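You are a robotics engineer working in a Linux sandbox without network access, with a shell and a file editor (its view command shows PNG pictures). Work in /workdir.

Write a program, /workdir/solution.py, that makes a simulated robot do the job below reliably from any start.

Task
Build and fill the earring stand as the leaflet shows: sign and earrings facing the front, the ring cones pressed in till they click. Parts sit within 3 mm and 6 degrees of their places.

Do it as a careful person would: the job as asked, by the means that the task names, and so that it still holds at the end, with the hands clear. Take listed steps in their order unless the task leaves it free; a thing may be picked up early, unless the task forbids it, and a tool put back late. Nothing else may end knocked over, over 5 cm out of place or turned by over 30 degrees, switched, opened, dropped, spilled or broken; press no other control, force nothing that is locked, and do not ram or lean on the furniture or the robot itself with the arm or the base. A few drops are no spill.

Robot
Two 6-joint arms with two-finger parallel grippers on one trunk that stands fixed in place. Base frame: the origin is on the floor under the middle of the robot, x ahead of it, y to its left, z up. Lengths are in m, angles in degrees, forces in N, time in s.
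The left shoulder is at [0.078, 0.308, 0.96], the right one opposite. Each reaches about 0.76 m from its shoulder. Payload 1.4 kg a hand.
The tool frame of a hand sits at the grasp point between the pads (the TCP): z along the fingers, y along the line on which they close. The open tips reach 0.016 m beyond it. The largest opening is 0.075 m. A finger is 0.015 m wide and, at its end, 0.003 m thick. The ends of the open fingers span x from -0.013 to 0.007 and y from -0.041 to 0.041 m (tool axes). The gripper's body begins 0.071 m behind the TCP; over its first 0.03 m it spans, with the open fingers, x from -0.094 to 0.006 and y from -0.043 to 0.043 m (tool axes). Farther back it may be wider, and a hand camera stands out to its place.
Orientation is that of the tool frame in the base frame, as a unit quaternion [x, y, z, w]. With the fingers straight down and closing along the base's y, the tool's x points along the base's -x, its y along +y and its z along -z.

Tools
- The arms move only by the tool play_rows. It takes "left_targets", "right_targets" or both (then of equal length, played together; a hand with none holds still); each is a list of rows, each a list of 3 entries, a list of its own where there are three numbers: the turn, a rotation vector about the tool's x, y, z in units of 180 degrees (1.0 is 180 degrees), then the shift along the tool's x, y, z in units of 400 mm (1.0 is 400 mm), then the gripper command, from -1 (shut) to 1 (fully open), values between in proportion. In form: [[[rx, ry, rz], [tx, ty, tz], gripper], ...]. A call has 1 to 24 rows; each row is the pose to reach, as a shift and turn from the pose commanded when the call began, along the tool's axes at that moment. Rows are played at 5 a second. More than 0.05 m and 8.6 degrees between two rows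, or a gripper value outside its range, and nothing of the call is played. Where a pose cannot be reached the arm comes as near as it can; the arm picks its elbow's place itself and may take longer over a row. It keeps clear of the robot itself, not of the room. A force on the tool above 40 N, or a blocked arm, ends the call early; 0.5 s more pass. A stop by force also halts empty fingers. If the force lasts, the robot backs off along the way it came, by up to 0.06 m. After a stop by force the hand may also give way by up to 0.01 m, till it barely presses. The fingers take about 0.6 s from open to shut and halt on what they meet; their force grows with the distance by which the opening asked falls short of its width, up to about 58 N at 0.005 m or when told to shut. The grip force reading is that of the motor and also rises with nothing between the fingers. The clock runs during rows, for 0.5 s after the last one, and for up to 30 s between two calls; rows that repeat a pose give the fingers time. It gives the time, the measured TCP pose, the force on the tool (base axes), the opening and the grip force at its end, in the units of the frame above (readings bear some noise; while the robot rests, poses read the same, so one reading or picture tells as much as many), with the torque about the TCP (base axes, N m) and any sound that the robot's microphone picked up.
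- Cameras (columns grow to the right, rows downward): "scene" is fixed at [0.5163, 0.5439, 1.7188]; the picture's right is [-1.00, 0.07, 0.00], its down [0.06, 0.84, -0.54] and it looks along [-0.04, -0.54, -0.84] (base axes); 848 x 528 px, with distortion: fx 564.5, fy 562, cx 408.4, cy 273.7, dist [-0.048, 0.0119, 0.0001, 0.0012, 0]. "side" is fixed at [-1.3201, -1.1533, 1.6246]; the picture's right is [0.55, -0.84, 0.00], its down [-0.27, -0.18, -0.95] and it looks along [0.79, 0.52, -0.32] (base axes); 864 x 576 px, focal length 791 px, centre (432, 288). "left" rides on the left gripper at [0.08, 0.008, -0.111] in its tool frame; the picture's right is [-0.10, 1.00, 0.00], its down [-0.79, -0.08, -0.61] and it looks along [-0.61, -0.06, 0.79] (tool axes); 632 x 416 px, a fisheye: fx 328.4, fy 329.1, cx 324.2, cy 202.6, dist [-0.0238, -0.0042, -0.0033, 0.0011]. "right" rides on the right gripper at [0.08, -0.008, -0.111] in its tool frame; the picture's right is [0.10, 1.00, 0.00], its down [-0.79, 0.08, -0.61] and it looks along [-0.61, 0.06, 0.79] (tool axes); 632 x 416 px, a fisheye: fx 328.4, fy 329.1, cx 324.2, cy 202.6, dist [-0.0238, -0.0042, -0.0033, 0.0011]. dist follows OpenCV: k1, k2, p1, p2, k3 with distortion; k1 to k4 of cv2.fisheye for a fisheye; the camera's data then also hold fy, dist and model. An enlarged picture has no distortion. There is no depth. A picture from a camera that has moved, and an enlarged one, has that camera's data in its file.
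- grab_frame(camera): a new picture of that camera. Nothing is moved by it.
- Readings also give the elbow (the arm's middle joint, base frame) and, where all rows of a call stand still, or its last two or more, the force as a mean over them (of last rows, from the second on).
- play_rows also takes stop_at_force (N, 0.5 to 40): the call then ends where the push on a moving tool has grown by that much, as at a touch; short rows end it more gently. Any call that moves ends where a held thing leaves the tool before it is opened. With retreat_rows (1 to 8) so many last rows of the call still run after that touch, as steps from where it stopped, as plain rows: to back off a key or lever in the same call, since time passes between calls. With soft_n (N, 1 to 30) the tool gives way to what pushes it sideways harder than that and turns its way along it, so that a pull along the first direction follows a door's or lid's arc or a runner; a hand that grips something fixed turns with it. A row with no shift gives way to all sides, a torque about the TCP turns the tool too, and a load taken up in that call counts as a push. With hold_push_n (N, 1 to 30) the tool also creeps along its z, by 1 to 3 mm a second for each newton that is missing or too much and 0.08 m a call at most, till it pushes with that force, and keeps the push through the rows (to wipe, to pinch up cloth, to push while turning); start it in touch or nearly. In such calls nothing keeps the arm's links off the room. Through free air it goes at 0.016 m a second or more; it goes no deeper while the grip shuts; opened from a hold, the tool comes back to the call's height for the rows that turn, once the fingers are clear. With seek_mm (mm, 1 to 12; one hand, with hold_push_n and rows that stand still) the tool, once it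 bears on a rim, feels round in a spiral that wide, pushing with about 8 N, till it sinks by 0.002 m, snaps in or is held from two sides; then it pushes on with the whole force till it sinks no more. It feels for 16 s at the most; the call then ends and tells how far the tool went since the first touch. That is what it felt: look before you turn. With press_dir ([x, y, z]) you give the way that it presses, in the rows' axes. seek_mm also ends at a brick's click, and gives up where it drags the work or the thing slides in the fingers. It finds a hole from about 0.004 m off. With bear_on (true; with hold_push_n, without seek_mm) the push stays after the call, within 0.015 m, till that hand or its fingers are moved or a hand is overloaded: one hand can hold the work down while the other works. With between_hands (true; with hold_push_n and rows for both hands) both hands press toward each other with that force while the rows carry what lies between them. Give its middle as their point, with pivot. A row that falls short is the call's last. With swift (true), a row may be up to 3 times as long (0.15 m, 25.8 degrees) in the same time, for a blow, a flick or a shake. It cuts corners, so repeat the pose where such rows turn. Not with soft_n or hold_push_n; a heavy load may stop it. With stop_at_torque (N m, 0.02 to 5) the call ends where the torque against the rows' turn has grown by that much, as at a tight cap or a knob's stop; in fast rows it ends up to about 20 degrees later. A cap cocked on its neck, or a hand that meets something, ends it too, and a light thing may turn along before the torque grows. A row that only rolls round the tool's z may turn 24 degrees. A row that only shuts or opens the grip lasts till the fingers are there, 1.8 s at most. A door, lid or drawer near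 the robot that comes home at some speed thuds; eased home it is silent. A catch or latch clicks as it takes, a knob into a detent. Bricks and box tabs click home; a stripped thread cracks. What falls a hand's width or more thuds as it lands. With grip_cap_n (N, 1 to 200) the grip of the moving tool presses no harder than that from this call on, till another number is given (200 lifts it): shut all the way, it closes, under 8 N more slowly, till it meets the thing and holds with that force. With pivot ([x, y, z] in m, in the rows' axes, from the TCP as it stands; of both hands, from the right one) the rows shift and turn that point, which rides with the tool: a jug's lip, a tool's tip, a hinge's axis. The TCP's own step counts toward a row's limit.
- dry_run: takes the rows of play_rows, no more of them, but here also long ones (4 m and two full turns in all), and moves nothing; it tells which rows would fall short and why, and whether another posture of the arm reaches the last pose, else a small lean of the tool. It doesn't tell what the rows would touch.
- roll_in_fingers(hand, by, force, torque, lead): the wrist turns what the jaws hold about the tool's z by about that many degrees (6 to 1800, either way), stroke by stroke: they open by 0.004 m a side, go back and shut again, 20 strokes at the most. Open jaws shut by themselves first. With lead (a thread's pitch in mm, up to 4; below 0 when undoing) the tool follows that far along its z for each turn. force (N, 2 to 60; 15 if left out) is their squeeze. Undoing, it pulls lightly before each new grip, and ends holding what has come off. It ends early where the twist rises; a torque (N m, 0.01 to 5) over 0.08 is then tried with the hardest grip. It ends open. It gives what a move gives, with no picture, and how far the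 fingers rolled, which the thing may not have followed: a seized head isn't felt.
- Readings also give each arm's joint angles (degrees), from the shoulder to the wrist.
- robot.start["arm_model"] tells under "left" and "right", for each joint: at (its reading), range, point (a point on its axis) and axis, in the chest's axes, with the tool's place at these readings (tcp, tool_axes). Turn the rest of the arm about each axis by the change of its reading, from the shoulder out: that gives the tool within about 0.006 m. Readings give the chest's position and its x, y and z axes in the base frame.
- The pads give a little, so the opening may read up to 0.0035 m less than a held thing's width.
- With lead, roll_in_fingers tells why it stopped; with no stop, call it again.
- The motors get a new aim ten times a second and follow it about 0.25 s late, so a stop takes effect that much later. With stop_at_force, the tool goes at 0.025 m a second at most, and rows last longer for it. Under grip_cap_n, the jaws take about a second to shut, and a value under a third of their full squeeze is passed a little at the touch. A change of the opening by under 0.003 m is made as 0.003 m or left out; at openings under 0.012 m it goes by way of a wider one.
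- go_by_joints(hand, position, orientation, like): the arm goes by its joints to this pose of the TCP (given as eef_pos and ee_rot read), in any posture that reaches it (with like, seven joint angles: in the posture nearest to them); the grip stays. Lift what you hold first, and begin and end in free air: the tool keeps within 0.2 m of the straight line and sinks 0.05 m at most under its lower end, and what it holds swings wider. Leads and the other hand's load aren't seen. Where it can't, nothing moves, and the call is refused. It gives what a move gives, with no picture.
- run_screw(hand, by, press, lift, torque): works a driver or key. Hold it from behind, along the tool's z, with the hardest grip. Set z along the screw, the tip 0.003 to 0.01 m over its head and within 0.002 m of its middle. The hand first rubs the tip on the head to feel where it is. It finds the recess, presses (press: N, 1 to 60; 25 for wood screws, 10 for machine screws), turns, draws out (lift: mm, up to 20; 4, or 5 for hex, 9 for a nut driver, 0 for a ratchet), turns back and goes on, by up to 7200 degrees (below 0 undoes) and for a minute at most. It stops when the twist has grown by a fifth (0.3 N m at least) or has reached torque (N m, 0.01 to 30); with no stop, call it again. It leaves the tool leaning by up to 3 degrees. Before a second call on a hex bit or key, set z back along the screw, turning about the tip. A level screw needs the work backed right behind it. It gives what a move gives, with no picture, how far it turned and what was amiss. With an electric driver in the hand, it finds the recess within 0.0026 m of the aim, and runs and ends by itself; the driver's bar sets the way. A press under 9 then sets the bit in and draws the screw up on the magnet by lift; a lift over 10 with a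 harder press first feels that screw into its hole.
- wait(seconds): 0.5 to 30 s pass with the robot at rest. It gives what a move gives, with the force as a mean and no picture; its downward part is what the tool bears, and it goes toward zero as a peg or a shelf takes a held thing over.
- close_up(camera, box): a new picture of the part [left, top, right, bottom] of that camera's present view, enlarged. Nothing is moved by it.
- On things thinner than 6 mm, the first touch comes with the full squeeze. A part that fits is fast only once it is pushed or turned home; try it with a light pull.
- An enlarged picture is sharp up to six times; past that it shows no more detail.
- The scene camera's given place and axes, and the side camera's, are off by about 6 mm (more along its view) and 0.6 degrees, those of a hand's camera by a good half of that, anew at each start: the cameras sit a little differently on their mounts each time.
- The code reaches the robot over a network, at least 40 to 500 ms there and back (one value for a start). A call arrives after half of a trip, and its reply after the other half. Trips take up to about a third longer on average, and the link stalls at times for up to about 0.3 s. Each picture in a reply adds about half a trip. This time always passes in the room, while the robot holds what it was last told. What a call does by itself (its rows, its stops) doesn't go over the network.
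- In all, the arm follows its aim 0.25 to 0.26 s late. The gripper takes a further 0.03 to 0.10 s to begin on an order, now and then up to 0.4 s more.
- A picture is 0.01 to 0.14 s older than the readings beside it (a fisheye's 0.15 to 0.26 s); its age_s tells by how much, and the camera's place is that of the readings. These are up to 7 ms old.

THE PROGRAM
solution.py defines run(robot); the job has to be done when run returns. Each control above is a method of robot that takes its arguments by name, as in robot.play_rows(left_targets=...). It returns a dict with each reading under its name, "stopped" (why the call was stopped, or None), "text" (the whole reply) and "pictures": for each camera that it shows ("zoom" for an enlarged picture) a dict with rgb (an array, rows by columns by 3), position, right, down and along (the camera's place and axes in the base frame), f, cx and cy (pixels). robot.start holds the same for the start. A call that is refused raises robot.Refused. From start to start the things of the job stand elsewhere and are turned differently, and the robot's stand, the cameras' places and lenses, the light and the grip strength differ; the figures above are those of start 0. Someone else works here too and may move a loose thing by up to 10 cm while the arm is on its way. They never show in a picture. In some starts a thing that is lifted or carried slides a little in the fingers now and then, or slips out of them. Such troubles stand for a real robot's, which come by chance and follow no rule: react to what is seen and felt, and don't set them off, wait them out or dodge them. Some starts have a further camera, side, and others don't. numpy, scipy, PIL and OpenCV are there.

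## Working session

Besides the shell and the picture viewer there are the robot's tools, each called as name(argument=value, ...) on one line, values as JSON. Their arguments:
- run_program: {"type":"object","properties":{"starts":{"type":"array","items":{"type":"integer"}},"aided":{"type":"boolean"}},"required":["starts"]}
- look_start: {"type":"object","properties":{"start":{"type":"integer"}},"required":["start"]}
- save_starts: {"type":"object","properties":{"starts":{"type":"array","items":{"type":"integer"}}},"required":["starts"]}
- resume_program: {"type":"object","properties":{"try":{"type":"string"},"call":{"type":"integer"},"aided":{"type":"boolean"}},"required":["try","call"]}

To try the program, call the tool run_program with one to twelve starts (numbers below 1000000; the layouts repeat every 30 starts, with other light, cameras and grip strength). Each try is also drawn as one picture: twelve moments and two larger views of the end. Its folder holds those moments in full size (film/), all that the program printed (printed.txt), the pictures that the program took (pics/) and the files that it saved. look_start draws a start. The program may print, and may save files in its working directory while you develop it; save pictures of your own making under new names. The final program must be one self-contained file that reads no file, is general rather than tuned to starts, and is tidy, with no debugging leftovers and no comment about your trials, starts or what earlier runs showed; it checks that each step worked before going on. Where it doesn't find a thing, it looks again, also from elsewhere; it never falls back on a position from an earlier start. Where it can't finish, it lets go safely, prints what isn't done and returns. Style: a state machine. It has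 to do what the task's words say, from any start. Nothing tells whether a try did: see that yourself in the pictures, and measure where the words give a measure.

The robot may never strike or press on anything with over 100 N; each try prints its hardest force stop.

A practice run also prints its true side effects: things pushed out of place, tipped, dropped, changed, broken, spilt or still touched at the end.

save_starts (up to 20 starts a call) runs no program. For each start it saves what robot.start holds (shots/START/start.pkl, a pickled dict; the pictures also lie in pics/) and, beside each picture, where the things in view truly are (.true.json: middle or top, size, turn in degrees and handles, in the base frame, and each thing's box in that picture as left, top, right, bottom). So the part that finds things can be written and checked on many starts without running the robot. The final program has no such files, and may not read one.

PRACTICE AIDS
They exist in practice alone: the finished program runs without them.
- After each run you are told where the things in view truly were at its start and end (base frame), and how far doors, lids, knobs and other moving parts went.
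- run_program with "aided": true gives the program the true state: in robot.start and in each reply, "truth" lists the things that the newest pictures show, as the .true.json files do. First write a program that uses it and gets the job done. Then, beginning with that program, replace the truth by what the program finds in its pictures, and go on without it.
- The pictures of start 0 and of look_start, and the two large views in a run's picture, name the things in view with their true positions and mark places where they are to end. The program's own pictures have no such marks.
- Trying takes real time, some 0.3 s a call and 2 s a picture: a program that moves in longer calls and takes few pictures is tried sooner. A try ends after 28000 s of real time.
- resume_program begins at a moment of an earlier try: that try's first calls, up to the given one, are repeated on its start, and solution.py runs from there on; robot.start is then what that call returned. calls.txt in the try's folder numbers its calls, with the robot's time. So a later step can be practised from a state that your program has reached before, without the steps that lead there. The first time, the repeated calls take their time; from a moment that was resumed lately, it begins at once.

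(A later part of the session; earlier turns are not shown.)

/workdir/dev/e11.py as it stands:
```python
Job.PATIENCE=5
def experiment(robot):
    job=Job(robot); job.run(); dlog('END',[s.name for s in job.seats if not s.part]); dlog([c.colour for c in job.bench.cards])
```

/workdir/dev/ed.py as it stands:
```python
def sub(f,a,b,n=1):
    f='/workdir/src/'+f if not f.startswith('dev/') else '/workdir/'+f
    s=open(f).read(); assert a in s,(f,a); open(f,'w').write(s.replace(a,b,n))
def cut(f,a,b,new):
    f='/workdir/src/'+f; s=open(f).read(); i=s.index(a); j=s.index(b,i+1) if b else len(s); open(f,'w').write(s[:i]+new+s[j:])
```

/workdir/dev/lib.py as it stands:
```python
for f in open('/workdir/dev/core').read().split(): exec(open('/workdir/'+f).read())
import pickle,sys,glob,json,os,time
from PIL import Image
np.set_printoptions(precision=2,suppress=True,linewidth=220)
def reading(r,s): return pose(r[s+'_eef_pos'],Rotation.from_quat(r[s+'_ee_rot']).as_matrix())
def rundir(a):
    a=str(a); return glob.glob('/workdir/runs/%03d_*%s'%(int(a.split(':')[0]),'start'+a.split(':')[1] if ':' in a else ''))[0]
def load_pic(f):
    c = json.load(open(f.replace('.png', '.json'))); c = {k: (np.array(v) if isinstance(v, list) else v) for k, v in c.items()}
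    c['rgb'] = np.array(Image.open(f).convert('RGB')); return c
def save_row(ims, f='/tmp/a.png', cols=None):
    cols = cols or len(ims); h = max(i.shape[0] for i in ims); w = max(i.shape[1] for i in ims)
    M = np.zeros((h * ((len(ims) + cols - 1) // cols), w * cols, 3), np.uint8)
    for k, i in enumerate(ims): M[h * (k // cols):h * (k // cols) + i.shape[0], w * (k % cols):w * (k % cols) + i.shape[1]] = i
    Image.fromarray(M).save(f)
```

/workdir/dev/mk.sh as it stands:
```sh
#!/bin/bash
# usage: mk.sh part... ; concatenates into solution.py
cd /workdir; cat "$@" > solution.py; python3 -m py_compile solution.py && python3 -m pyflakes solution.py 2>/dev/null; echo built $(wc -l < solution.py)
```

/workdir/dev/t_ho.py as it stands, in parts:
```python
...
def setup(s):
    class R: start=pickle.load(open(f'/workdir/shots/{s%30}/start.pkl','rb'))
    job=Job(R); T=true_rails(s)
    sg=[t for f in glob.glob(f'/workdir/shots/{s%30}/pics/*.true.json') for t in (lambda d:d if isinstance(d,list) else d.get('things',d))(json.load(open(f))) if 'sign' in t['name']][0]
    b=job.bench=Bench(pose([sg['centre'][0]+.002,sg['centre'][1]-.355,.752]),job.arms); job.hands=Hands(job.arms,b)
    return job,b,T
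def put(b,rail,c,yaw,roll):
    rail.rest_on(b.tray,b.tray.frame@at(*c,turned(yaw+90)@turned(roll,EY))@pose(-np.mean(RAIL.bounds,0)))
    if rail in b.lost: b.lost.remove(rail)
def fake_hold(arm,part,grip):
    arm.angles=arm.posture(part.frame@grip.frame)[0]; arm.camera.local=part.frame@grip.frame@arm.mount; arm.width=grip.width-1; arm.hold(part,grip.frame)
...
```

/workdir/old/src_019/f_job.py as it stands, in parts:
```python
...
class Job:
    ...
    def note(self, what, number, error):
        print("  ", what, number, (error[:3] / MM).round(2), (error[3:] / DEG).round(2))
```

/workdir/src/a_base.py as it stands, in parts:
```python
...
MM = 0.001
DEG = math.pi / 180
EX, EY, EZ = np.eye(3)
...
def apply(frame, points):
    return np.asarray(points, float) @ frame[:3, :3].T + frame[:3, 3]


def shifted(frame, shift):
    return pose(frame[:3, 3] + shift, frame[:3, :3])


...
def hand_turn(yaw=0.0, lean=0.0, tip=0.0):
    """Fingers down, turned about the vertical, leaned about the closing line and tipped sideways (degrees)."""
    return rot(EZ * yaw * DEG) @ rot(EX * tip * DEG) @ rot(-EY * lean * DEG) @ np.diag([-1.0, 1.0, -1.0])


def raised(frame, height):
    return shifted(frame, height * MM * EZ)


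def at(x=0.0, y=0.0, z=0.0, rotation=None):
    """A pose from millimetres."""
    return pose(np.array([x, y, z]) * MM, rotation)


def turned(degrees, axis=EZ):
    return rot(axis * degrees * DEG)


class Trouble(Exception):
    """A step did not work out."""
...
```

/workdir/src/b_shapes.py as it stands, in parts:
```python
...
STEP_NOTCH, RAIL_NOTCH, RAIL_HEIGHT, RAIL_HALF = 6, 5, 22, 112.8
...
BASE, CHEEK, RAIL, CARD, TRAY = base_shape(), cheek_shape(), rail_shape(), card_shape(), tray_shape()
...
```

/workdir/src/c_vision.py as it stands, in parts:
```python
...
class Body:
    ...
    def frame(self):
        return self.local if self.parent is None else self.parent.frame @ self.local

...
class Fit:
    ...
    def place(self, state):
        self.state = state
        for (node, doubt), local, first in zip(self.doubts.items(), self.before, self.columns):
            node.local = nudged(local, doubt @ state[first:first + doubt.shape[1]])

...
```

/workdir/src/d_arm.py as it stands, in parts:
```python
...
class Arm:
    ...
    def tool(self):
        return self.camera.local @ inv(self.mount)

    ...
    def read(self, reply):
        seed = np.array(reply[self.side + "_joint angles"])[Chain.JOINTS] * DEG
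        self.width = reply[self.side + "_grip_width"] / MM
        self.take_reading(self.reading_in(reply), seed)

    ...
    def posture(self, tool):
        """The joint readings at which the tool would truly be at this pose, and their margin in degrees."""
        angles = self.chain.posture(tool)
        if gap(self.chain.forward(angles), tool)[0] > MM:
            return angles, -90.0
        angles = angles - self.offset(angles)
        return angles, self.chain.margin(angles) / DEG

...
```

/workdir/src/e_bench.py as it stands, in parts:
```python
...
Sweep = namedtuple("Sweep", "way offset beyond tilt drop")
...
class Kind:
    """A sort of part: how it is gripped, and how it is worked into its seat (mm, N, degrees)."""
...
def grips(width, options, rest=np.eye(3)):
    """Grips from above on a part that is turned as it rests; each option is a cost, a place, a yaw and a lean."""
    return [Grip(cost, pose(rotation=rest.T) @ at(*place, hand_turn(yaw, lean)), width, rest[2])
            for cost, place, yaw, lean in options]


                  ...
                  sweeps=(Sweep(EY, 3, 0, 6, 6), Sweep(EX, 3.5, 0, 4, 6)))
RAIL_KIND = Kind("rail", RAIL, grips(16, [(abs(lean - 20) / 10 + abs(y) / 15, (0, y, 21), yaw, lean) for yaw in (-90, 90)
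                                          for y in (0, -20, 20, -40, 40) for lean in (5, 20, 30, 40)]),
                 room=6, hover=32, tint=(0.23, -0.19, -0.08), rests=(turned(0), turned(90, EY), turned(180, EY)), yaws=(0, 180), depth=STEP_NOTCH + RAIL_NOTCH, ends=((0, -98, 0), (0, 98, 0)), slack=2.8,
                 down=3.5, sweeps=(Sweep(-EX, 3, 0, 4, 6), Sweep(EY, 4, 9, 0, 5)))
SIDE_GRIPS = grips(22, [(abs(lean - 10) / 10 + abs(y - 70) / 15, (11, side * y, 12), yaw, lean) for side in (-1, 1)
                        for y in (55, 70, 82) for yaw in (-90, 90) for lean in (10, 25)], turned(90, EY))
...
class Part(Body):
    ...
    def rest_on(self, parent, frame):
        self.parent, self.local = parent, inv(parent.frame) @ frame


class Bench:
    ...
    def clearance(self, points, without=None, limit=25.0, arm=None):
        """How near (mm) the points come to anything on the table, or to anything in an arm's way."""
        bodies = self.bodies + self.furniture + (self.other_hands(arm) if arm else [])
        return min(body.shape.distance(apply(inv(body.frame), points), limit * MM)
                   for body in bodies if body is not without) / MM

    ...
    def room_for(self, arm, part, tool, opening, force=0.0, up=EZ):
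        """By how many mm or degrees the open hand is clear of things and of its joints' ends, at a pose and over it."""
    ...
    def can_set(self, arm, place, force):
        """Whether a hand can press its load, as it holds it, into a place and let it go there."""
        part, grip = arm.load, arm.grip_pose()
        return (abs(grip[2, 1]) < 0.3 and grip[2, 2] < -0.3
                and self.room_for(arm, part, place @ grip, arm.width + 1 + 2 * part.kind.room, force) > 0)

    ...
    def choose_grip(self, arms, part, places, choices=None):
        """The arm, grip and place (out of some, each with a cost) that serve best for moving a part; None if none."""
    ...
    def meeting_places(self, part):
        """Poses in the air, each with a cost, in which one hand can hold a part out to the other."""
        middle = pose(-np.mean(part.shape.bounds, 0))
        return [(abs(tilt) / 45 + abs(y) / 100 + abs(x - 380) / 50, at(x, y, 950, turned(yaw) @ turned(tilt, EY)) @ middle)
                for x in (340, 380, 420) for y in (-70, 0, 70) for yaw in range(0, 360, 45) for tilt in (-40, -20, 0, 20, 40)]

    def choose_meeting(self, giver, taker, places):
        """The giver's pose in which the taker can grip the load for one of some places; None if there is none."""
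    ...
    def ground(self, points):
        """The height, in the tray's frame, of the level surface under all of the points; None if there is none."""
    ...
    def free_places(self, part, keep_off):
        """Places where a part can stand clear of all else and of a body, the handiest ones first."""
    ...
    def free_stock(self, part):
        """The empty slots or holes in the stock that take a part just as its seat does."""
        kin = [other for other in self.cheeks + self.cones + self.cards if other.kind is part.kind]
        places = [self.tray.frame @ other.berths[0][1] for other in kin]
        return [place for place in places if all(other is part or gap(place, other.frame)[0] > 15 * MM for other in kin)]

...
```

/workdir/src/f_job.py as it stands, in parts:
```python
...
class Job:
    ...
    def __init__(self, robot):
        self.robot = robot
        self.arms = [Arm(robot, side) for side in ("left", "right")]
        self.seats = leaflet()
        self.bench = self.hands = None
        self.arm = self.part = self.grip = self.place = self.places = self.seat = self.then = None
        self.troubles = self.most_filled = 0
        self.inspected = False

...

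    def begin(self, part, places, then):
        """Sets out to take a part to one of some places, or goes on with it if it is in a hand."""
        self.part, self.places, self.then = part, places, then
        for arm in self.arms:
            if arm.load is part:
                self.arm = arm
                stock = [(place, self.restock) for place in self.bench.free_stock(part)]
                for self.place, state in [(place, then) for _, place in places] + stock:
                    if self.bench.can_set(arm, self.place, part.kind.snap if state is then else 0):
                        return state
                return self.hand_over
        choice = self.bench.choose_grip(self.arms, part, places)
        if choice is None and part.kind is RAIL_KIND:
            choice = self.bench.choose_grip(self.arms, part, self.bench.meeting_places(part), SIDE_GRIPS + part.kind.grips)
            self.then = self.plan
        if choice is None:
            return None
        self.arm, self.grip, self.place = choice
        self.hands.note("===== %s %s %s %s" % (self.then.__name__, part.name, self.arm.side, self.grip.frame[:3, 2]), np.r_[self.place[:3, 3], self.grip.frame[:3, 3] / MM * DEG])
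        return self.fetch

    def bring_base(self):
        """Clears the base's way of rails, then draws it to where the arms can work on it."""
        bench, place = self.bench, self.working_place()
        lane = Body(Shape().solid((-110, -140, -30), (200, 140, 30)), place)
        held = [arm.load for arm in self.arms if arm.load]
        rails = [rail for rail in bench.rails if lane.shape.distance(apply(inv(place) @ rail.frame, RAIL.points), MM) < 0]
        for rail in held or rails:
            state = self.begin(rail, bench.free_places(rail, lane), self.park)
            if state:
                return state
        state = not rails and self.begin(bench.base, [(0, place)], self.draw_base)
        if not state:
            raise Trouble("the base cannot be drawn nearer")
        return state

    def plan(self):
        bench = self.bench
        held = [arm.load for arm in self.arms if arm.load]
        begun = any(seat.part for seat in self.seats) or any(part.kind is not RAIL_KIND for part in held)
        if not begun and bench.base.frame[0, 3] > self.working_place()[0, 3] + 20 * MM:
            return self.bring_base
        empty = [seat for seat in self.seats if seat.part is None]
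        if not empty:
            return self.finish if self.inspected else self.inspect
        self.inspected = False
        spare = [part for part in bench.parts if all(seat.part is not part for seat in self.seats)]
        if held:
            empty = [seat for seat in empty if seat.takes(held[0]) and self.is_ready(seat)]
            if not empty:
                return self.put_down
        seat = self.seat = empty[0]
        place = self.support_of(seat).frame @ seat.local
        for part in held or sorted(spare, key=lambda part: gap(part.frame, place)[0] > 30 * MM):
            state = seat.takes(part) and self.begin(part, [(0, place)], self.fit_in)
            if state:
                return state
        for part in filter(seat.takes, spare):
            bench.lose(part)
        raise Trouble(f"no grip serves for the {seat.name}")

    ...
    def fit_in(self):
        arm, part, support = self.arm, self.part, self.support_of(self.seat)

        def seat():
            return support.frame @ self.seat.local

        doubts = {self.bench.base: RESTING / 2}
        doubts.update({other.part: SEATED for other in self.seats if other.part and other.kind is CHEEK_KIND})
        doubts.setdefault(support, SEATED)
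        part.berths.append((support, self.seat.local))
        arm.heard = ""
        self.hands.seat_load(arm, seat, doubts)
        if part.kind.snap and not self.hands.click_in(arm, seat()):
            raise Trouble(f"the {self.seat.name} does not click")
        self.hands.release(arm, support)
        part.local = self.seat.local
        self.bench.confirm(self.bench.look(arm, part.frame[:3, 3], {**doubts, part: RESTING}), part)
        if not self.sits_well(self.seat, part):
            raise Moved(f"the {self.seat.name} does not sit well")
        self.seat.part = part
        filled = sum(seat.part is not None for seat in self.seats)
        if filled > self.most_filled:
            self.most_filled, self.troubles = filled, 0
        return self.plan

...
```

```bash
cd /workdir; cat dev/t_all.py
```

```text
__name__='x'
exec(open('/workdir/dev/t_ho.py').read())
rng=np.random.default_rng(int(sys.argv[1]))
for s in map(int,sys.argv[2].split(',')):
  for err in ((12,-6,-2.5),(12,6,2.5),(3,0,0)):
    job,b,T=setup(s); b.base.rest_on(b.tray,job.working_place()@at(err[0]*(job.working_place()[0,3]<b.base.frame[0,3]-.02),err[1],0,turned(err[2])))
    for r,(c,yaw,_) in zip(b.rails,[((-157,330,11),-90,0),((-175,-300,11),-90,0),((-132,-300,11),-90,0)]): put(b,r,c,yaw,0)
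    for c,col in zip(b.cards,['red','blue','green']*3): c.colour=col
    out=[]; t=time.time()
    for seat in job.seats:
        place=job.support_of(seat).frame@seat.local; used=[x.part for x in job.seats]; ch=None
        for part in b.parts:
            if seat.takes(part) and part not in used:
                ch=b.choose_grip(job.arms,part,[(0,place)]); last=part
                if ch: break
        part=last
        if ch:
            arm,grip,_=ch; r=b.room_for(arm,part,place@grip.frame,grip.width+2*part.kind.room,part.kind.snap)
            e=[b.room_to_enter(part,place,grip.frame,grip.width,w) for w in part.kind.tactics]
            extra={'sign':'y%.0f'%(grip.frame[1,3]/MM),'ring cone':'Y%.0f e%.0f/%.0f'%(math.atan2(grip.frame[1,2],grip.frame[0,2])/DEG,*e)}.get(part.name,'')
            if part.name!='card' or min(r,max(e))<3: out.append('%s %s%.0f%s r%.0f'%(part.name[:4],arm.side[0],math.acos(-grip.frame[2,2])/DEG,extra,min(r,max(e))))
        else: out.append('NONE '+seat.name)
        part.rest_on(job.support_of(seat),place); seat.part=part
    print(s,err,(b.base.frame[:2,3]/MM).round(),'|'.join(out),'%.0fs'%(time.time()-t),flush=True)
```

```bash
cd /workdir; cat dev/t_ho.py | head -30; ls dev
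```

```text
exec(open('/workdir/dev/sv.py').read())
Hands.note=lambda *a:None; Bench.note=lambda *a:None
def setup(s):
    class R: start=pickle.load(open(f'/workdir/shots/{s%30}/start.pkl','rb'))
    job=Job(R); T=true_rails(s)
    sg=[t for f in glob.glob(f'/workdir/shots/{s%30}/pics/*.true.json') for t in (lambda d:d if isinstance(d,list) else d.get('things',d))(json.load(open(f))) if 'sign' in t['name']][0]
    b=job.bench=Bench(pose([sg['centre'][0]+.002,sg['centre'][1]-.355,.752]),job.arms); job.hands=Hands(job.arms,b)
    return job,b,T
def put(b,rail,c,yaw,roll):
    rail.rest_on(b.tray,b.tray.frame@at(*c,turned(yaw+90)@turned(roll,EY))@pose(-np.mean(RAIL.bounds,0)))
    if rail in b.lost: b.lost.remove(rail)
def fake_hold(arm,part,grip):
    arm.angles=arm.posture(part.frame@grip.frame)[0]; arm.camera.local=part.frame@grip.frame@arm.mount; arm.width=grip.width-1; arm.hold(part,grip.frame)
def show(t): return '%s z%s'%((t[:3,3]/MM).round(),t[:3,2].round(2))
if __name__=='__main__':
  for s in (10,18,21,29):
    for roll in (90,-90):
        job,b,T=setup(s); b.base.rest_on(b.tray,job.working_place())
        for seat,ch in zip(job.seats,b.cheeks): ch.rest_on(b.base,b.base.frame@seat.local)
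        c,yaw,_=[t for t in T if t[2]>45][0]; rail=b.rails[0]; put(b,rail,c,yaw,roll)
        places=[(0,b.base.frame@job.seats[4].local)]; t0=time.time()
        st=job.begin(rail,places,job.fit_in)
        if not st: print(s,roll,'no grip'); continue
        A=job.arm; B=job.arms[1-job.arms.index(A)]; t1=time.time()
        print(s,roll,A.side,'grip',(job.grip.frame[:3,3]/MM).round(),'pick',show(rail.frame@job.grip.frame),'margin %.0f'%A.posture(rail.frame@job.grip.frame)[1],'%.1fs'%(t1-t0))
        fake_hold(A,rail,job.grip); m=b.choose_meeting(A,B,places)
        if m is None: print('    no meeting'); continue
        A.camera.local=m@A.mount; _,g,_=b.choose_grip([B],rail,places); tb=rail.frame@g.frame
        print('    A',show(m),(A.posture(m)[0]/DEG).round(),'B',show(tb),(B.posture(tb)[0]/DEG).round(),(g.frame[:3,3]/MM).round(),'clear %.0f'%b.clearance(apply(tb,b.hand_points(28)),rail,60,B),'%.1fs'%(time.time()-t1))
D.json
an6.py
ba.py
cal.py
calls.py
cards.py
core
e1.py
e10.py
e11.py
e12.py
e13.py
e14.py
e15.py
e16.py
e2.py
e3.py
e4.py
e5.py
e6.py
e7.py
e8.py
e9.py
ed.py
events.py
feas.py
fing.py
ins.sh
kin.py
lay.py
lib.py
lifts.py
miss.py
miss2.py
mk.sh
seg.sh
show.py
sits.py
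stats.py
stiff.py
story.sh
sv.py
t_all.py
t_col.py
t_find.py
t_flat.py
t_hand.py
t_hand2.py
t_ho.py
t_kit.py
t_kit2.py
t_leaf.py
t_like.py
t_near.py
t_rail.py
t_rank.py
t_reach.py
t_sign.py
t_slid.py
t_surveys.py
t_sv.py
t_var.py
t_var2.py
truth.py
```

```bash
cd /workdir; cat dev/events.py; for r in 27 28 29; do python dev/events.py $r 12 | cut -c1-170 | head -20; done
```

```text
# lists things that moved while no hand was near them, and things that moved in a closed hand
exec(open('/workdir/dev/lib.py').read())
for d in sorted(glob.glob('/workdir/runs/%03d_*'%int(sys.argv[1]))):
    if not os.path.exists(d+'/log.pkl'): continue
    log=pickle.load(open(d+'/log.pkl','rb')); print('==',d[-14:],len(log)); prev=None
    for i,(n,k,r) in enumerate(log):
        if 'truth' not in r or 'left_eef_pos' not in r or not r['truth']: continue
        if prev is not None:
            j,p=prev
            for t in r['truth']:
                same=[u for u in p['truth'] if u['name']==t['name']]
                if not same: continue
                c=np.array(t['centre']); u=min(same,key=lambda u:np.linalg.norm(np.array(u['centre'])-c)); 
                if np.linalg.norm(np.array(u['centre'])-c)<0.0035 and abs(u['tilt']-t['tilt'])<6: continue
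                best=(1e9,)
                for s in ('left','right'):
                    for u in same:
                        a=apply(inv(reading(p,s)),u['centre']); b=apply(inv(reading(r,s)),c)
                        if np.linalg.norm(a)<0.13: best=min(best,(np.linalg.norm(a-b)/MM,s,(b-a)/MM,u['tilt'],t['tilt'],r[s+'_grip_width']),key=lambda x:x[0])
                if best[0]>1e8: print('  ',i,'MOVED',t['name'],u['centre'],'->',t['centre'],t['yaw'],t['tilt'])
                elif best[0]>float(sys.argv[2]) or abs(best[3]-best[4])>12: print('  ',i,'in hand',t['name'],best[1],best[2].round(0),'tilt',best[3],best[4],'w',best[5],t['centre'])
        prev=i,r
== ns/027_start83 971
   33 in hand slotted card rail right [2. 0. 1.] tilt 1 14 w 0.0152 [0.341, -0.196, 0.864]
   34 in hand slotted card rail right [ 2. -2. -1.] tilt 14 1 w 0.0152 [0.353, -0.274, 0.817]
   304 in hand stepped cheek left [ 5.  2. 26.] tilt 3 0 w 0.0282 [0.436, -0.086, 0.847]
   304 in hand stepped cheek left [ 5.  1. 25.] tilt 3 0 w 0.0282 [0.441, 0.109, 0.847]
   304 in hand slotted card rail left [ 4.  1. 25.] tilt 0 0 w 0.0282 [0.462, 0.011, 0.85]
   394 in hand stepped cheek left [-105.    6.  157.] tilt 5 1 w 0.004 [0.436, -0.085, 0.848]
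   496 in hand blue earring card right [12.  4.  8.] tilt 4 7 w 0.0434 [0.418, 0.077, 0.929]
   775 in hand ring cone left [-0.  0.  1.] tilt 2 15 w 0.0245 [0.445, -0.031, 1.007]
   875 in hand ring cone left [ 3.  0. -3.] tilt 1 17 w 0.0245 [0.298, 0.421, 1.015]
   882 in hand ring cone left [-2.  0.  0.] tilt 13 26 w 0.0245 [0.323, 0.11, 0.984]
== ns/027_start85 949
   393 MOVED stepped cheek [0.441, 0.114, 0.847] -> [0.434, -0.081, 0.85] -91.0 2
   393 MOVED stepped cheek [0.441, 0.114, 0.847] -> [0.437, 0.115, 0.851] -91.0 3
   393 MOVED slotted card rail [0.386, 0.017, 0.794] -> [0.458, 0.016, 0.854] -91.0 3
   394 MOVED stepped cheek [0.437, 0.115, 0.851] -> [0.437, -0.084, 0.848] -91.0 1
   394 MOVED stepped cheek [0.437, 0.115, 0.851] -> [0.441, 0.112, 0.848] -92.0 1
   394 MOVED slotted card rail [0.385, 0.018, 0.795] -> [0.462, 0.014, 0.85] -91.0 0
   403 in hand stepped cheek left [-98.  -1. 162.] tilt 5 1 w 0.004 [0.437, -0.08, 0.848]
   792 in hand ring cone left [-6.  4.  3.] tilt 3 16 w 0.0245 [0.442, -0.041, 1.005]
== s/028_start102 877
   365 MOVED stepped cheek [0.455, 0.117, 0.848] -> [0.453, -0.085, 0.848] -90.0 1
   365 MOVED stepped cheek [0.455, 0.117, 0.848] -> [0.456, 0.111, 0.849] -90.0 2
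   365 in hand slotted card rail left [ 27. -42.   6.] tilt 0 1 w 0.0039 [0.439, 0.012, 0.823]
   394 in hand stepped cheek left [-102.    5.  174.] tilt 4 1 w 0.0039 [0.452, -0.087, 0.848]
== s/028_start107 890
   34 in hand slotted card rail right [ 52. -50.   6.] tilt 0 7 w 0.0 [0.388, -0.075, 0.776]
   407 in hand stepped cheek left [-109.    1.  156.] tilt 4 1 w 0.004 [0.446, -0.074, 0.848]
   639 in hand blue earring card right [  43. -124.   -6.] tilt 4 4 w 0.0436 [0.427, -0.041, 0.85]
   642 in hand blue earring card right [  38. -124.    0.] tilt 4 11 w 0.0436 [0.435, -0.04, 0.851]
   643 in hand blue earring card right [  38. -125.    1.] tilt 4 4 w 0.0436 [0.431, -0.04, 0.85]
   795 in hand ring cone left [ 9. -2. -1.] tilt 2 15 w 0.0244 [0.417, -0.053, 0.995]
== s/028_start118 634
   34 in hand slotted card rail right [-4. -2. -0.] tilt 1 14 w 0.0152 [0.324, -0.222, 0.862]
   309 in hand slotted card rail left [13. -5.  0.] tilt 8 5 w 0.0152 [0.394, -0.015, 0.878]
   328 in hand stepped cheek left [185.  -1. -75.] tilt 0 4 w 0.0152 [0.439, 0.087, 0.847]
   370 MOVED stepped cheek [0.437, 0.082, 0.849] -> [0.439, 0.079, 0.848] -90.0 2
   381 in hand stepped cheek left [-104.   -2.  157.] tilt 5 0 w 0.0041 [0.441, -0.114, 0.848]
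   381 in hand slotted card rail left [ 24. -40.   7.] tilt 0 0 w 0.0041 [0.426, -0.017, 0.822]
   427 in hand stepped cheek left [-105.    1.  159.] tilt 5 2 w 0.0041 [0.441, -0.112, 0.848]
== s/029_start120 877
   374 in hand stepped cheek left [-102.   -1.  162.] tilt 4 1 w 0.004 [0.439, -0.118, 0.848]
== s/029_start121 996
   414 in hand stepped cheek right [-196.   10.   25.] tilt 1 4 w 0.0152 [0.458, 0.13, 0.847]
   416 in hand stepped cheek right [-192.   11.   24.] tilt 4 2 w 0.0152 [0.458, 0.126, 0.848]
   475 in hand stepped cheek left [-103.    8.  162.] tilt 5 1 w 0.004 [0.46, -0.071, 0.848]
== s/029_start122 839
   19 MOVED slotted card rail [0.381, -0.235, 0.763] -> [0.39, 0.08, 0.763] 106.0 0
   279 in hand slotted card rail right [12. -6.  2.] tilt 1 3 w 0.0153 [0.395, 0.078, 0.854]
   343 in hand stepped cheek left [-105.    7.  161.] tilt 4 1 w 0.0039 [0.443, -0.01, 0.848]
   516 in hand red earring card right [-10. -12.   3.] tilt 4 6 w 0.0435 [0.348, 0.071, 0.937]
   651 in hand blue earring card right [-10.  -9.   3.] tilt 7 7 w 0.0435 [0.391, 0.083, 0.99]
   733 in hand ring cone left [-0.  2. -1.] tilt 1 16 w 0.0243 [0.511, 0.069, 1.012]
== s/029_start123 873
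   32 in hand slotted card rail left [-7.  4.  0.] tilt 0 14 w 0.0152 [0.356, 0.186, 0.864]
   33 in hand slotted card rail left [-3. -5. -0.] tilt 14 1 w 0.0152 [0.338, 0.32, 0.817]
   322 MOVED stepped cheek [0.438, 0.132, 0.847] -> [0.436, -0.064, 0.849] -90.0 1
   322 MOVED stepped cheek [0.438, 0.132, 0.847] -> [0.435, 0.132, 0.849] -90.0 2
   481 MOVED red earring card [0.582, -0.289, 0.783] -> [0.459, -0.029, 0.878] -90.0 2
   608 in hand blue earring card right [  47. -123.   -3.] tilt 4 6 w 0.0433 [0.425, -0.029, 0.851]
```

```bash
cd /workdir; cat > /tmp/e.py <<'EOF'
exec(open('/workdir/dev/ed.py').read())
cut('e_bench.py','RAIL_KIND = Kind(','SIDE_GRIPS = ','''RAIL_KIND = Kind("rail", RAIL, grips(16, [(abs(lean - 20) / 10 + abs(y) / 15 + (z - 21) * 0.6, (0, y, z), yaw, lean)
                                          for yaw in (-90, 90) for y in (0, -20, 20, -40, 40) for z in (21, 25, 28.5)
                                          for lean in (5, 20, 30, 40)]),
                 room=6, hover=32, tint=(0.23, -0.19, -0.08), rests=(turned(0), turned(90, EY), turned(180, EY)),
                 yaws=(0, 180), depth=STEP_NOTCH + RAIL_NOTCH, ends=((0, -98, 0), (0, 98, 0)), slack=2.8,
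                 down=3.5, sweeps=(Sweep(-EX, 3, 0, 4, 6), Sweep(EY, 4, 9, 0, 5)))
''')
cut('f_job.py','    def begin(self, part, places, then):','    def bring_base(self):','''    def go_on(self, arm, places, then):
        """Goes on with a part that is in a hand: to one of some places if the grip allows it, else to a new grip."""
        bench, part = self.bench, arm.load
        self.arm, self.part, self.places = arm, part, places
        for _, self.place in places:
            if bench.can_set(arm, self.place, part.kind.snap):
                return then
        for self.place in bench.free_stock(part):
            if bench.can_set(arm, self.place, 0):
                return self.restock
        for _, self.place in bench.free_places(part, bench.base) if part.kind.rests else ():
            if bench.can_set(arm, self.place, 0):
                return self.park
        return self.hand_over if places else self.put_down

    def begin(self, part, places, then):
        """Sets out to take a part to one of some places, if need be by a detour; None if no grip serves."""
        bench = self.bench
        for arm in self.arms:
            if arm.load is part:
                return self.go_on(arm, places, then)
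        choice = bench.choose_grip(self.arms, part, places)
        if choice is None and part.kind is RAIL_KIND:
            choice, then = bench.choose_grip(self.arms, part, bench.free_places(part, bench.base)), self.park
        if choice is None and part.kind is RAIL_KIND:
            choice, then = bench.choose_grip(self.arms, part, bench.meeting_places(part), SIDE_GRIPS), self.plan
        if choice is None:
            return None
        self.part, self.then, (self.arm, self.grip, self.place) = part, then, choice
        self.hands.note("===== %s %s %s %s" % (self.then.__name__, part.name, self.arm.side, self.grip.frame[:3, 2]), np.r_[self.place[:3, 3], self.grip.frame[:3, 3] / MM * DEG])
        return self.fetch

''')
sub('f_job.py','''            if not empty:
                return self.put_down
''','''            if not empty:
                return self.begin(held[0], [], None)
''')
sub('f_job.py','''        bench = self.bench
        held = [arm.load for arm in self.arms if arm.load]
        begun''','''        """Chooses the next part and its way, in the leaflet's order."""
        bench, held = self.bench, [arm.load for arm in self.arms if arm.load]
        self.plans += 1
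        if self.plans > 2 * self.PATIENCE:
            return self.give_up
        begun''')
sub('f_job.py','self.troubles = self.most_filled = 0','self.troubles = self.plans = self.most_filled = 0')
sub('f_job.py','self.most_filled, self.troubles = filled, 0','self.most_filled, self.troubles, self.plans = filled, 0, 0')
EOF
python /tmp/e.py
cat > dev/t_plan.py <<'EOF'
# dry planning with ideal skills: seed layouts noise_mm move_mm
__name__='x'
exec(open('/workdir/dev/t_ho.py').read())
rng=np.random.default_rng(int(sys.argv[1])); noise=float(sys.argv[3]); move=float(sys.argv[4])
def goto(arm,tool): arm.angles=arm.posture(tool)[0]; arm.camera.local=tool@arm.mount
def home(arm): goto(arm,at(230, 470 if arm.side == "left" else -470, 1020, hand_turn(0, 10)))
for s in (range(30) if sys.argv[2]=='all' else map(int,sys.argv[2].split(','))):
    job,b,T=setup(s); out=[]; t=time.time()
    T=[x for i,x in enumerate(T) if all(np.linalg.norm(x[0]-y[0])>5 for y in T[:i])]
    for r,(c,yaw,tilt) in zip(b.rails,T): put(b,r,c+np.r_[rng.normal(0,noise,2),0],yaw+rng.normal(0,noise/2),rng.choice([-90,90]) if tilt>45 else 0)
    if move:
        r=b.rails[rng.integers(3)]; was=r.local
        for _ in range(300):
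            a=rng.uniform(0,7); r.local=shifted(was,rng.uniform(.3,1)*move*MM*np.array([math.cos(a),math.sin(a),0]))@at(rotation=turned(rng.normal(0,10)*(was[2,2]>.9)))
            P=apply(r.frame,RAIL.points); g=b.ground(P)
            if g is not None and abs(g-apply(r.local,RAIL.points)[:,2].min()/MM)<3 and b.clearance(raised(np.eye(4),4)[:3,3]+P,r)>1.5: break
        else: r.local=was
        out.append('moved %s'%(r.local[:2,3]/MM).round())
    def fetch():
        arm,part,g=job.arm,job.part,job.grip; room=b.room_for(arm,part,part.frame@g.frame,g.width+2*part.kind.room,0,part.frame[:3,:3]@g.up)
        if part.kind is RAIL_KIND: out.append('%s%s z%.0f y%.0f r%.0f'%(job.then.__name__[:2],arm.side[0],g.frame[2,3]/MM,g.frame[1,3]/MM,room))
        fake_hold(arm,part,g); goto(arm,raised(arm.tool,25)); return job.then
    def down(parent):
        job.part.rest_on(parent,job.place); job.arm.load=None; home(job.arm); return job.plan
    def park(): return down(b.tray)
    def draw_base(): job.place=job.place@at(rng.normal(3,4),rng.normal(0,3),0,turned(rng.normal(0,1))); return down(b.tray)
    def fit_in():
        job.seat.part=job.part; job.plans=0; down(b.base); return job.plan if not job.seats[4].part else None
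    def hand_over():
        A=job.arm; B=job.arms[1-job.arms.index(A)]; m=b.choose_meeting(A,B,job.places)
        if m is None: raise Trouble('no meeting')
        goto(A,m); _,g,_=b.choose_grip([B],job.part,job.places); fake_hold(B,job.part,g); A.load=None; home(A); out.append('HO'); return job.plan
    def give_up(): raise Trouble('GIVE UP')
    for f in (fetch,park,draw_base,fit_in,hand_over,give_up): setattr(job,f.__name__,f)
    for a in job.arms: home(a)
    st=job.plan
    try:
        while st: st=st()
    except Trouble as e: out.append('!!! '+str(e))
    print(s,' | '.join(out),'%.0fs'%(time.time()-t),flush=True)
EOF
export OMP_NUM_THREADS=1; (python dev/t_plan.py 1 all 2 0 > /tmp/p1.txt 2>&1 &); timeout 560 python dev/t_plan.py 2 all 1 100 > /tmp/p2.txt 2>&1; cat /tmp/p1.txt; grep -c . /tmp/p2.txt; grep -E '!!!|Error' /tmp/p2.txt
```

```text
0 pal z21 y0 r8 | par z21 y0 r8 | fil z21 y0 r6 | fir z25 y0 r12 | fir z21 y0 r9 4s
1 par z21 y0 r8 | par z21 y0 r8 | fir z21 y-20 r7 | fir z25 y0 r12 | fir z21 y0 r9 4s
2 pal z21 y0 r8 | fil z21 y20 r8 | fil z21 y0 r7 | fir z21 y0 r8 3s
3 pal z21 y0 r8 | fil z21 y0 r7 | fil z21 y0 r9 | fir z25 y0 r12 3s
4 fil z21 y20 r4 | fir z21 y0 r9 | fir z21 y0 r9 4s
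5 pal z21 y0 r8 | par z21 y0 r8 | fil z21 y20 r7 | fir z21 y0 r9 | fir z21 y0 r9 4s
6 pal z21 y0 r8 | fil z21 y20 r8 | fil z21 y0 r9 | fir z25 y0 r12 3s
7 par z21 y0 r8 | fil z21 y20 r4 | fir z21 y0 r9 | fir z21 y0 r9 4s
8 pal z21 y0 r8 | par z21 y0 r8 | fil z21 y0 r6 | fir z25 y0 r12 | fir z21 y0 r9 3s
9 fil z21 y20 r5 | fir z21 y0 r9 | fir z21 y0 r7 4s
10 pal z21 y0 r8 | pll z11 y-70 r5 | HO | fil z21 y0 r9 | fir z21 y0 r8 9s
11 par z21 y0 r8 | fil z21 y0 r8 | fir z25 y0 r12 | fir z21 y0 r9 3s
12 par z21 y0 r8 | fil z21 y0 r8 | fir z25 y0 r12 | fir z21 y0 r9 3s
13 par z21 y0 r8 | fil z21 y0 r8 | fir z21 y0 r6 | fir z25 y0 r12 3s
14 pal z21 y0 r8 | fil z21 y20 r8 | fil z21 y0 r9 | fir z21 y0 r8 3s
15 pal z21 y0 r8 | fil z21 y0 r8 | fil z21 y0 r9 | fir z25 y0 r15 3s
16 pal z21 y0 r8 | par z21 y0 r8 | fil z21 y20 r7 | fir z25 y0 r12 | fir z21 y0 r7 4s
17 par z21 y0 r8 | par z21 y0 r8 | fir z21 y0 r8 | fir z25 y0 r12 | fir z21 y0 r9 4s
18 pal z21 y0 r8 | par z21 y0 r8 | fil z21 y0 r6 | fir z25 y0 r12 | plr z11 y70 r5 | HO 10s
19 pal z21 y0 r8 | pal z21 y0 r8 | fil z21 y20 r8 | fil z21 y0 r7 | fir z25 y0 r12 3s
20 pal z21 y0 r8 | par z21 y0 r8 | fil z21 y20 r7 | fir z21 y0 r9 | fir z21 y0 r9 4s
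21 pal z21 y0 r8 | par z21 y0 r8 | fil z21 y0 r6 | fir z25 y0 r12 | plr z11 y70 r5 | HO 7s
22 pal z21 y0 r8 | par z21 y0 r8 | fil z21 y20 r7 | fir z21 y0 r9 | fir z21 y0 r9 4s
23 pal z21 y0 r8 | par z21 y0 r8 | fil z21 y0 r6 | fir z25 y0 r12 | fir z21 y0 r5 3s
24 fil z21 y20 r9 | fir z21 y0 r9 | fir z21 y0 r7 3s
25 pal z21 y0 r8 | par z21 y0 r8 | fil z21 y0 r6 | fir z25 y0 r12 | fir z21 y0 r5 3s
26 par z21 y0 r8 | fil z21 y0 r8 | fir z21 y0 r6 | fir z25 y0 r12 3s
27 pal z21 y0 r8 | par z21 y0 r8 | fil z21 y0 r6 | fir z25 y0 r12 | fir z28 y0 r3 4s
28 par z21 y0 r8 | fil z21 y0 r8 | fir z21 y0 r9 | fir z21 y0 r9 3s
29 pal z21 y0 r8 | par z21 y0 r8 | fil z21 y0 r6 | fir z25 y0 r12 | plr z11 y-70 r5 | HO 10s
30
```

```bash
cd /workdir; sed -i 's|abs(y) / 15 + (z - 21) \* 0.6|abs(y) / 15 + (z - 21) * 1.2|' src/e_bench.py; export OMP_NUM_THREADS=1; python dev/t_plan.py 3 0,1,3,8,27,27,27,27,9,24 1.5 0; cat /tmp/p2.txt | grep -E "pa.*pa.*pa|HO|z28" | cut -c1-170
```

```text
0 pal z21 y0 r8 | par z21 y0 r8 | fil z21 y20 r7 | fir z21 y0 r8 | fir z21 y0 r9 3s
1 par z21 y0 r8 | par z21 y0 r8 | fir z21 y-20 r7 | fir z21 y0 r8 | fir z21 y0 r9 4s
3 par z21 y0 r8 | fil z21 y0 r8 | fir z21 y0 r6 | fir z21 y0 r8 3s
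8 pal z21 y0 r8 | par z21 y0 r8 | fil z21 y0 r6 | fir z21 y0 r8 | fir z21 y0 r9 3s
27 pal z21 y0 r8 | par z21 y0 r8 | fil z21 y0 r6 | fir z21 y0 r9 | fir z21 y-40 r2 3s
27 pal z21 y0 r8 | par z21 y0 r8 | fil z21 y0 r6 | fir z21 y0 r8 | fir z28 y0 r3 4s
27 pal z21 y0 r8 | par z21 y0 r8 | fil z21 y0 r6 | fir z21 y0 r8 | fir z21 y-20 r3 3s
27 pal z21 y0 r8 | par z21 y0 r8 | fil z21 y20 r7 | fir z21 y0 r8 | fir z28 y0 r3 4s
9 fil z21 y0 r4 | fir z21 y0 r9 | fir z21 y0 r7 3s
24 fil z21 y20 r9 | fir z21 y0 r9 | fir z21 y0 r7 3s
10 moved [-246.  253.] | pal z21 y0 r8 | pll z11 y-70 r5 | HO | fil z21 y0 r9 | fir z21 y0 r8 11s
18 moved [-177.  208.] | par z21 y0 r8 | fil z21 y20 r9 | fir z25 y0 r12 | plr z11 y70 r5 | HO 14s
21 moved [-127.   79.] | pal z21 y0 r8 | par z21 y0 r5 | fil z21 y0 r6 | fir z25 y0 r12 | plr z11 y70 r5 | HO 7s
27 moved [-149.  -69.] | pal z21 y0 r8 | par z21 y0 r8 | fil z21 y20 r7 | fir z25 y0 r12 | fir z28 y0 r3 5s
29 moved [-130.  -25.] | pal z21 y0 r8 | par z21 y0 r8 | fil z21 y0 r6 | fir z25 y0 r12 | plr z11 y70 r5 | HO 7s
```

```bash
cd /workdir; dev/mk.sh $(cat dev/core) src/dev.py dev/e11.py; cp -r src old/src_031
```

```text
built 2083
```

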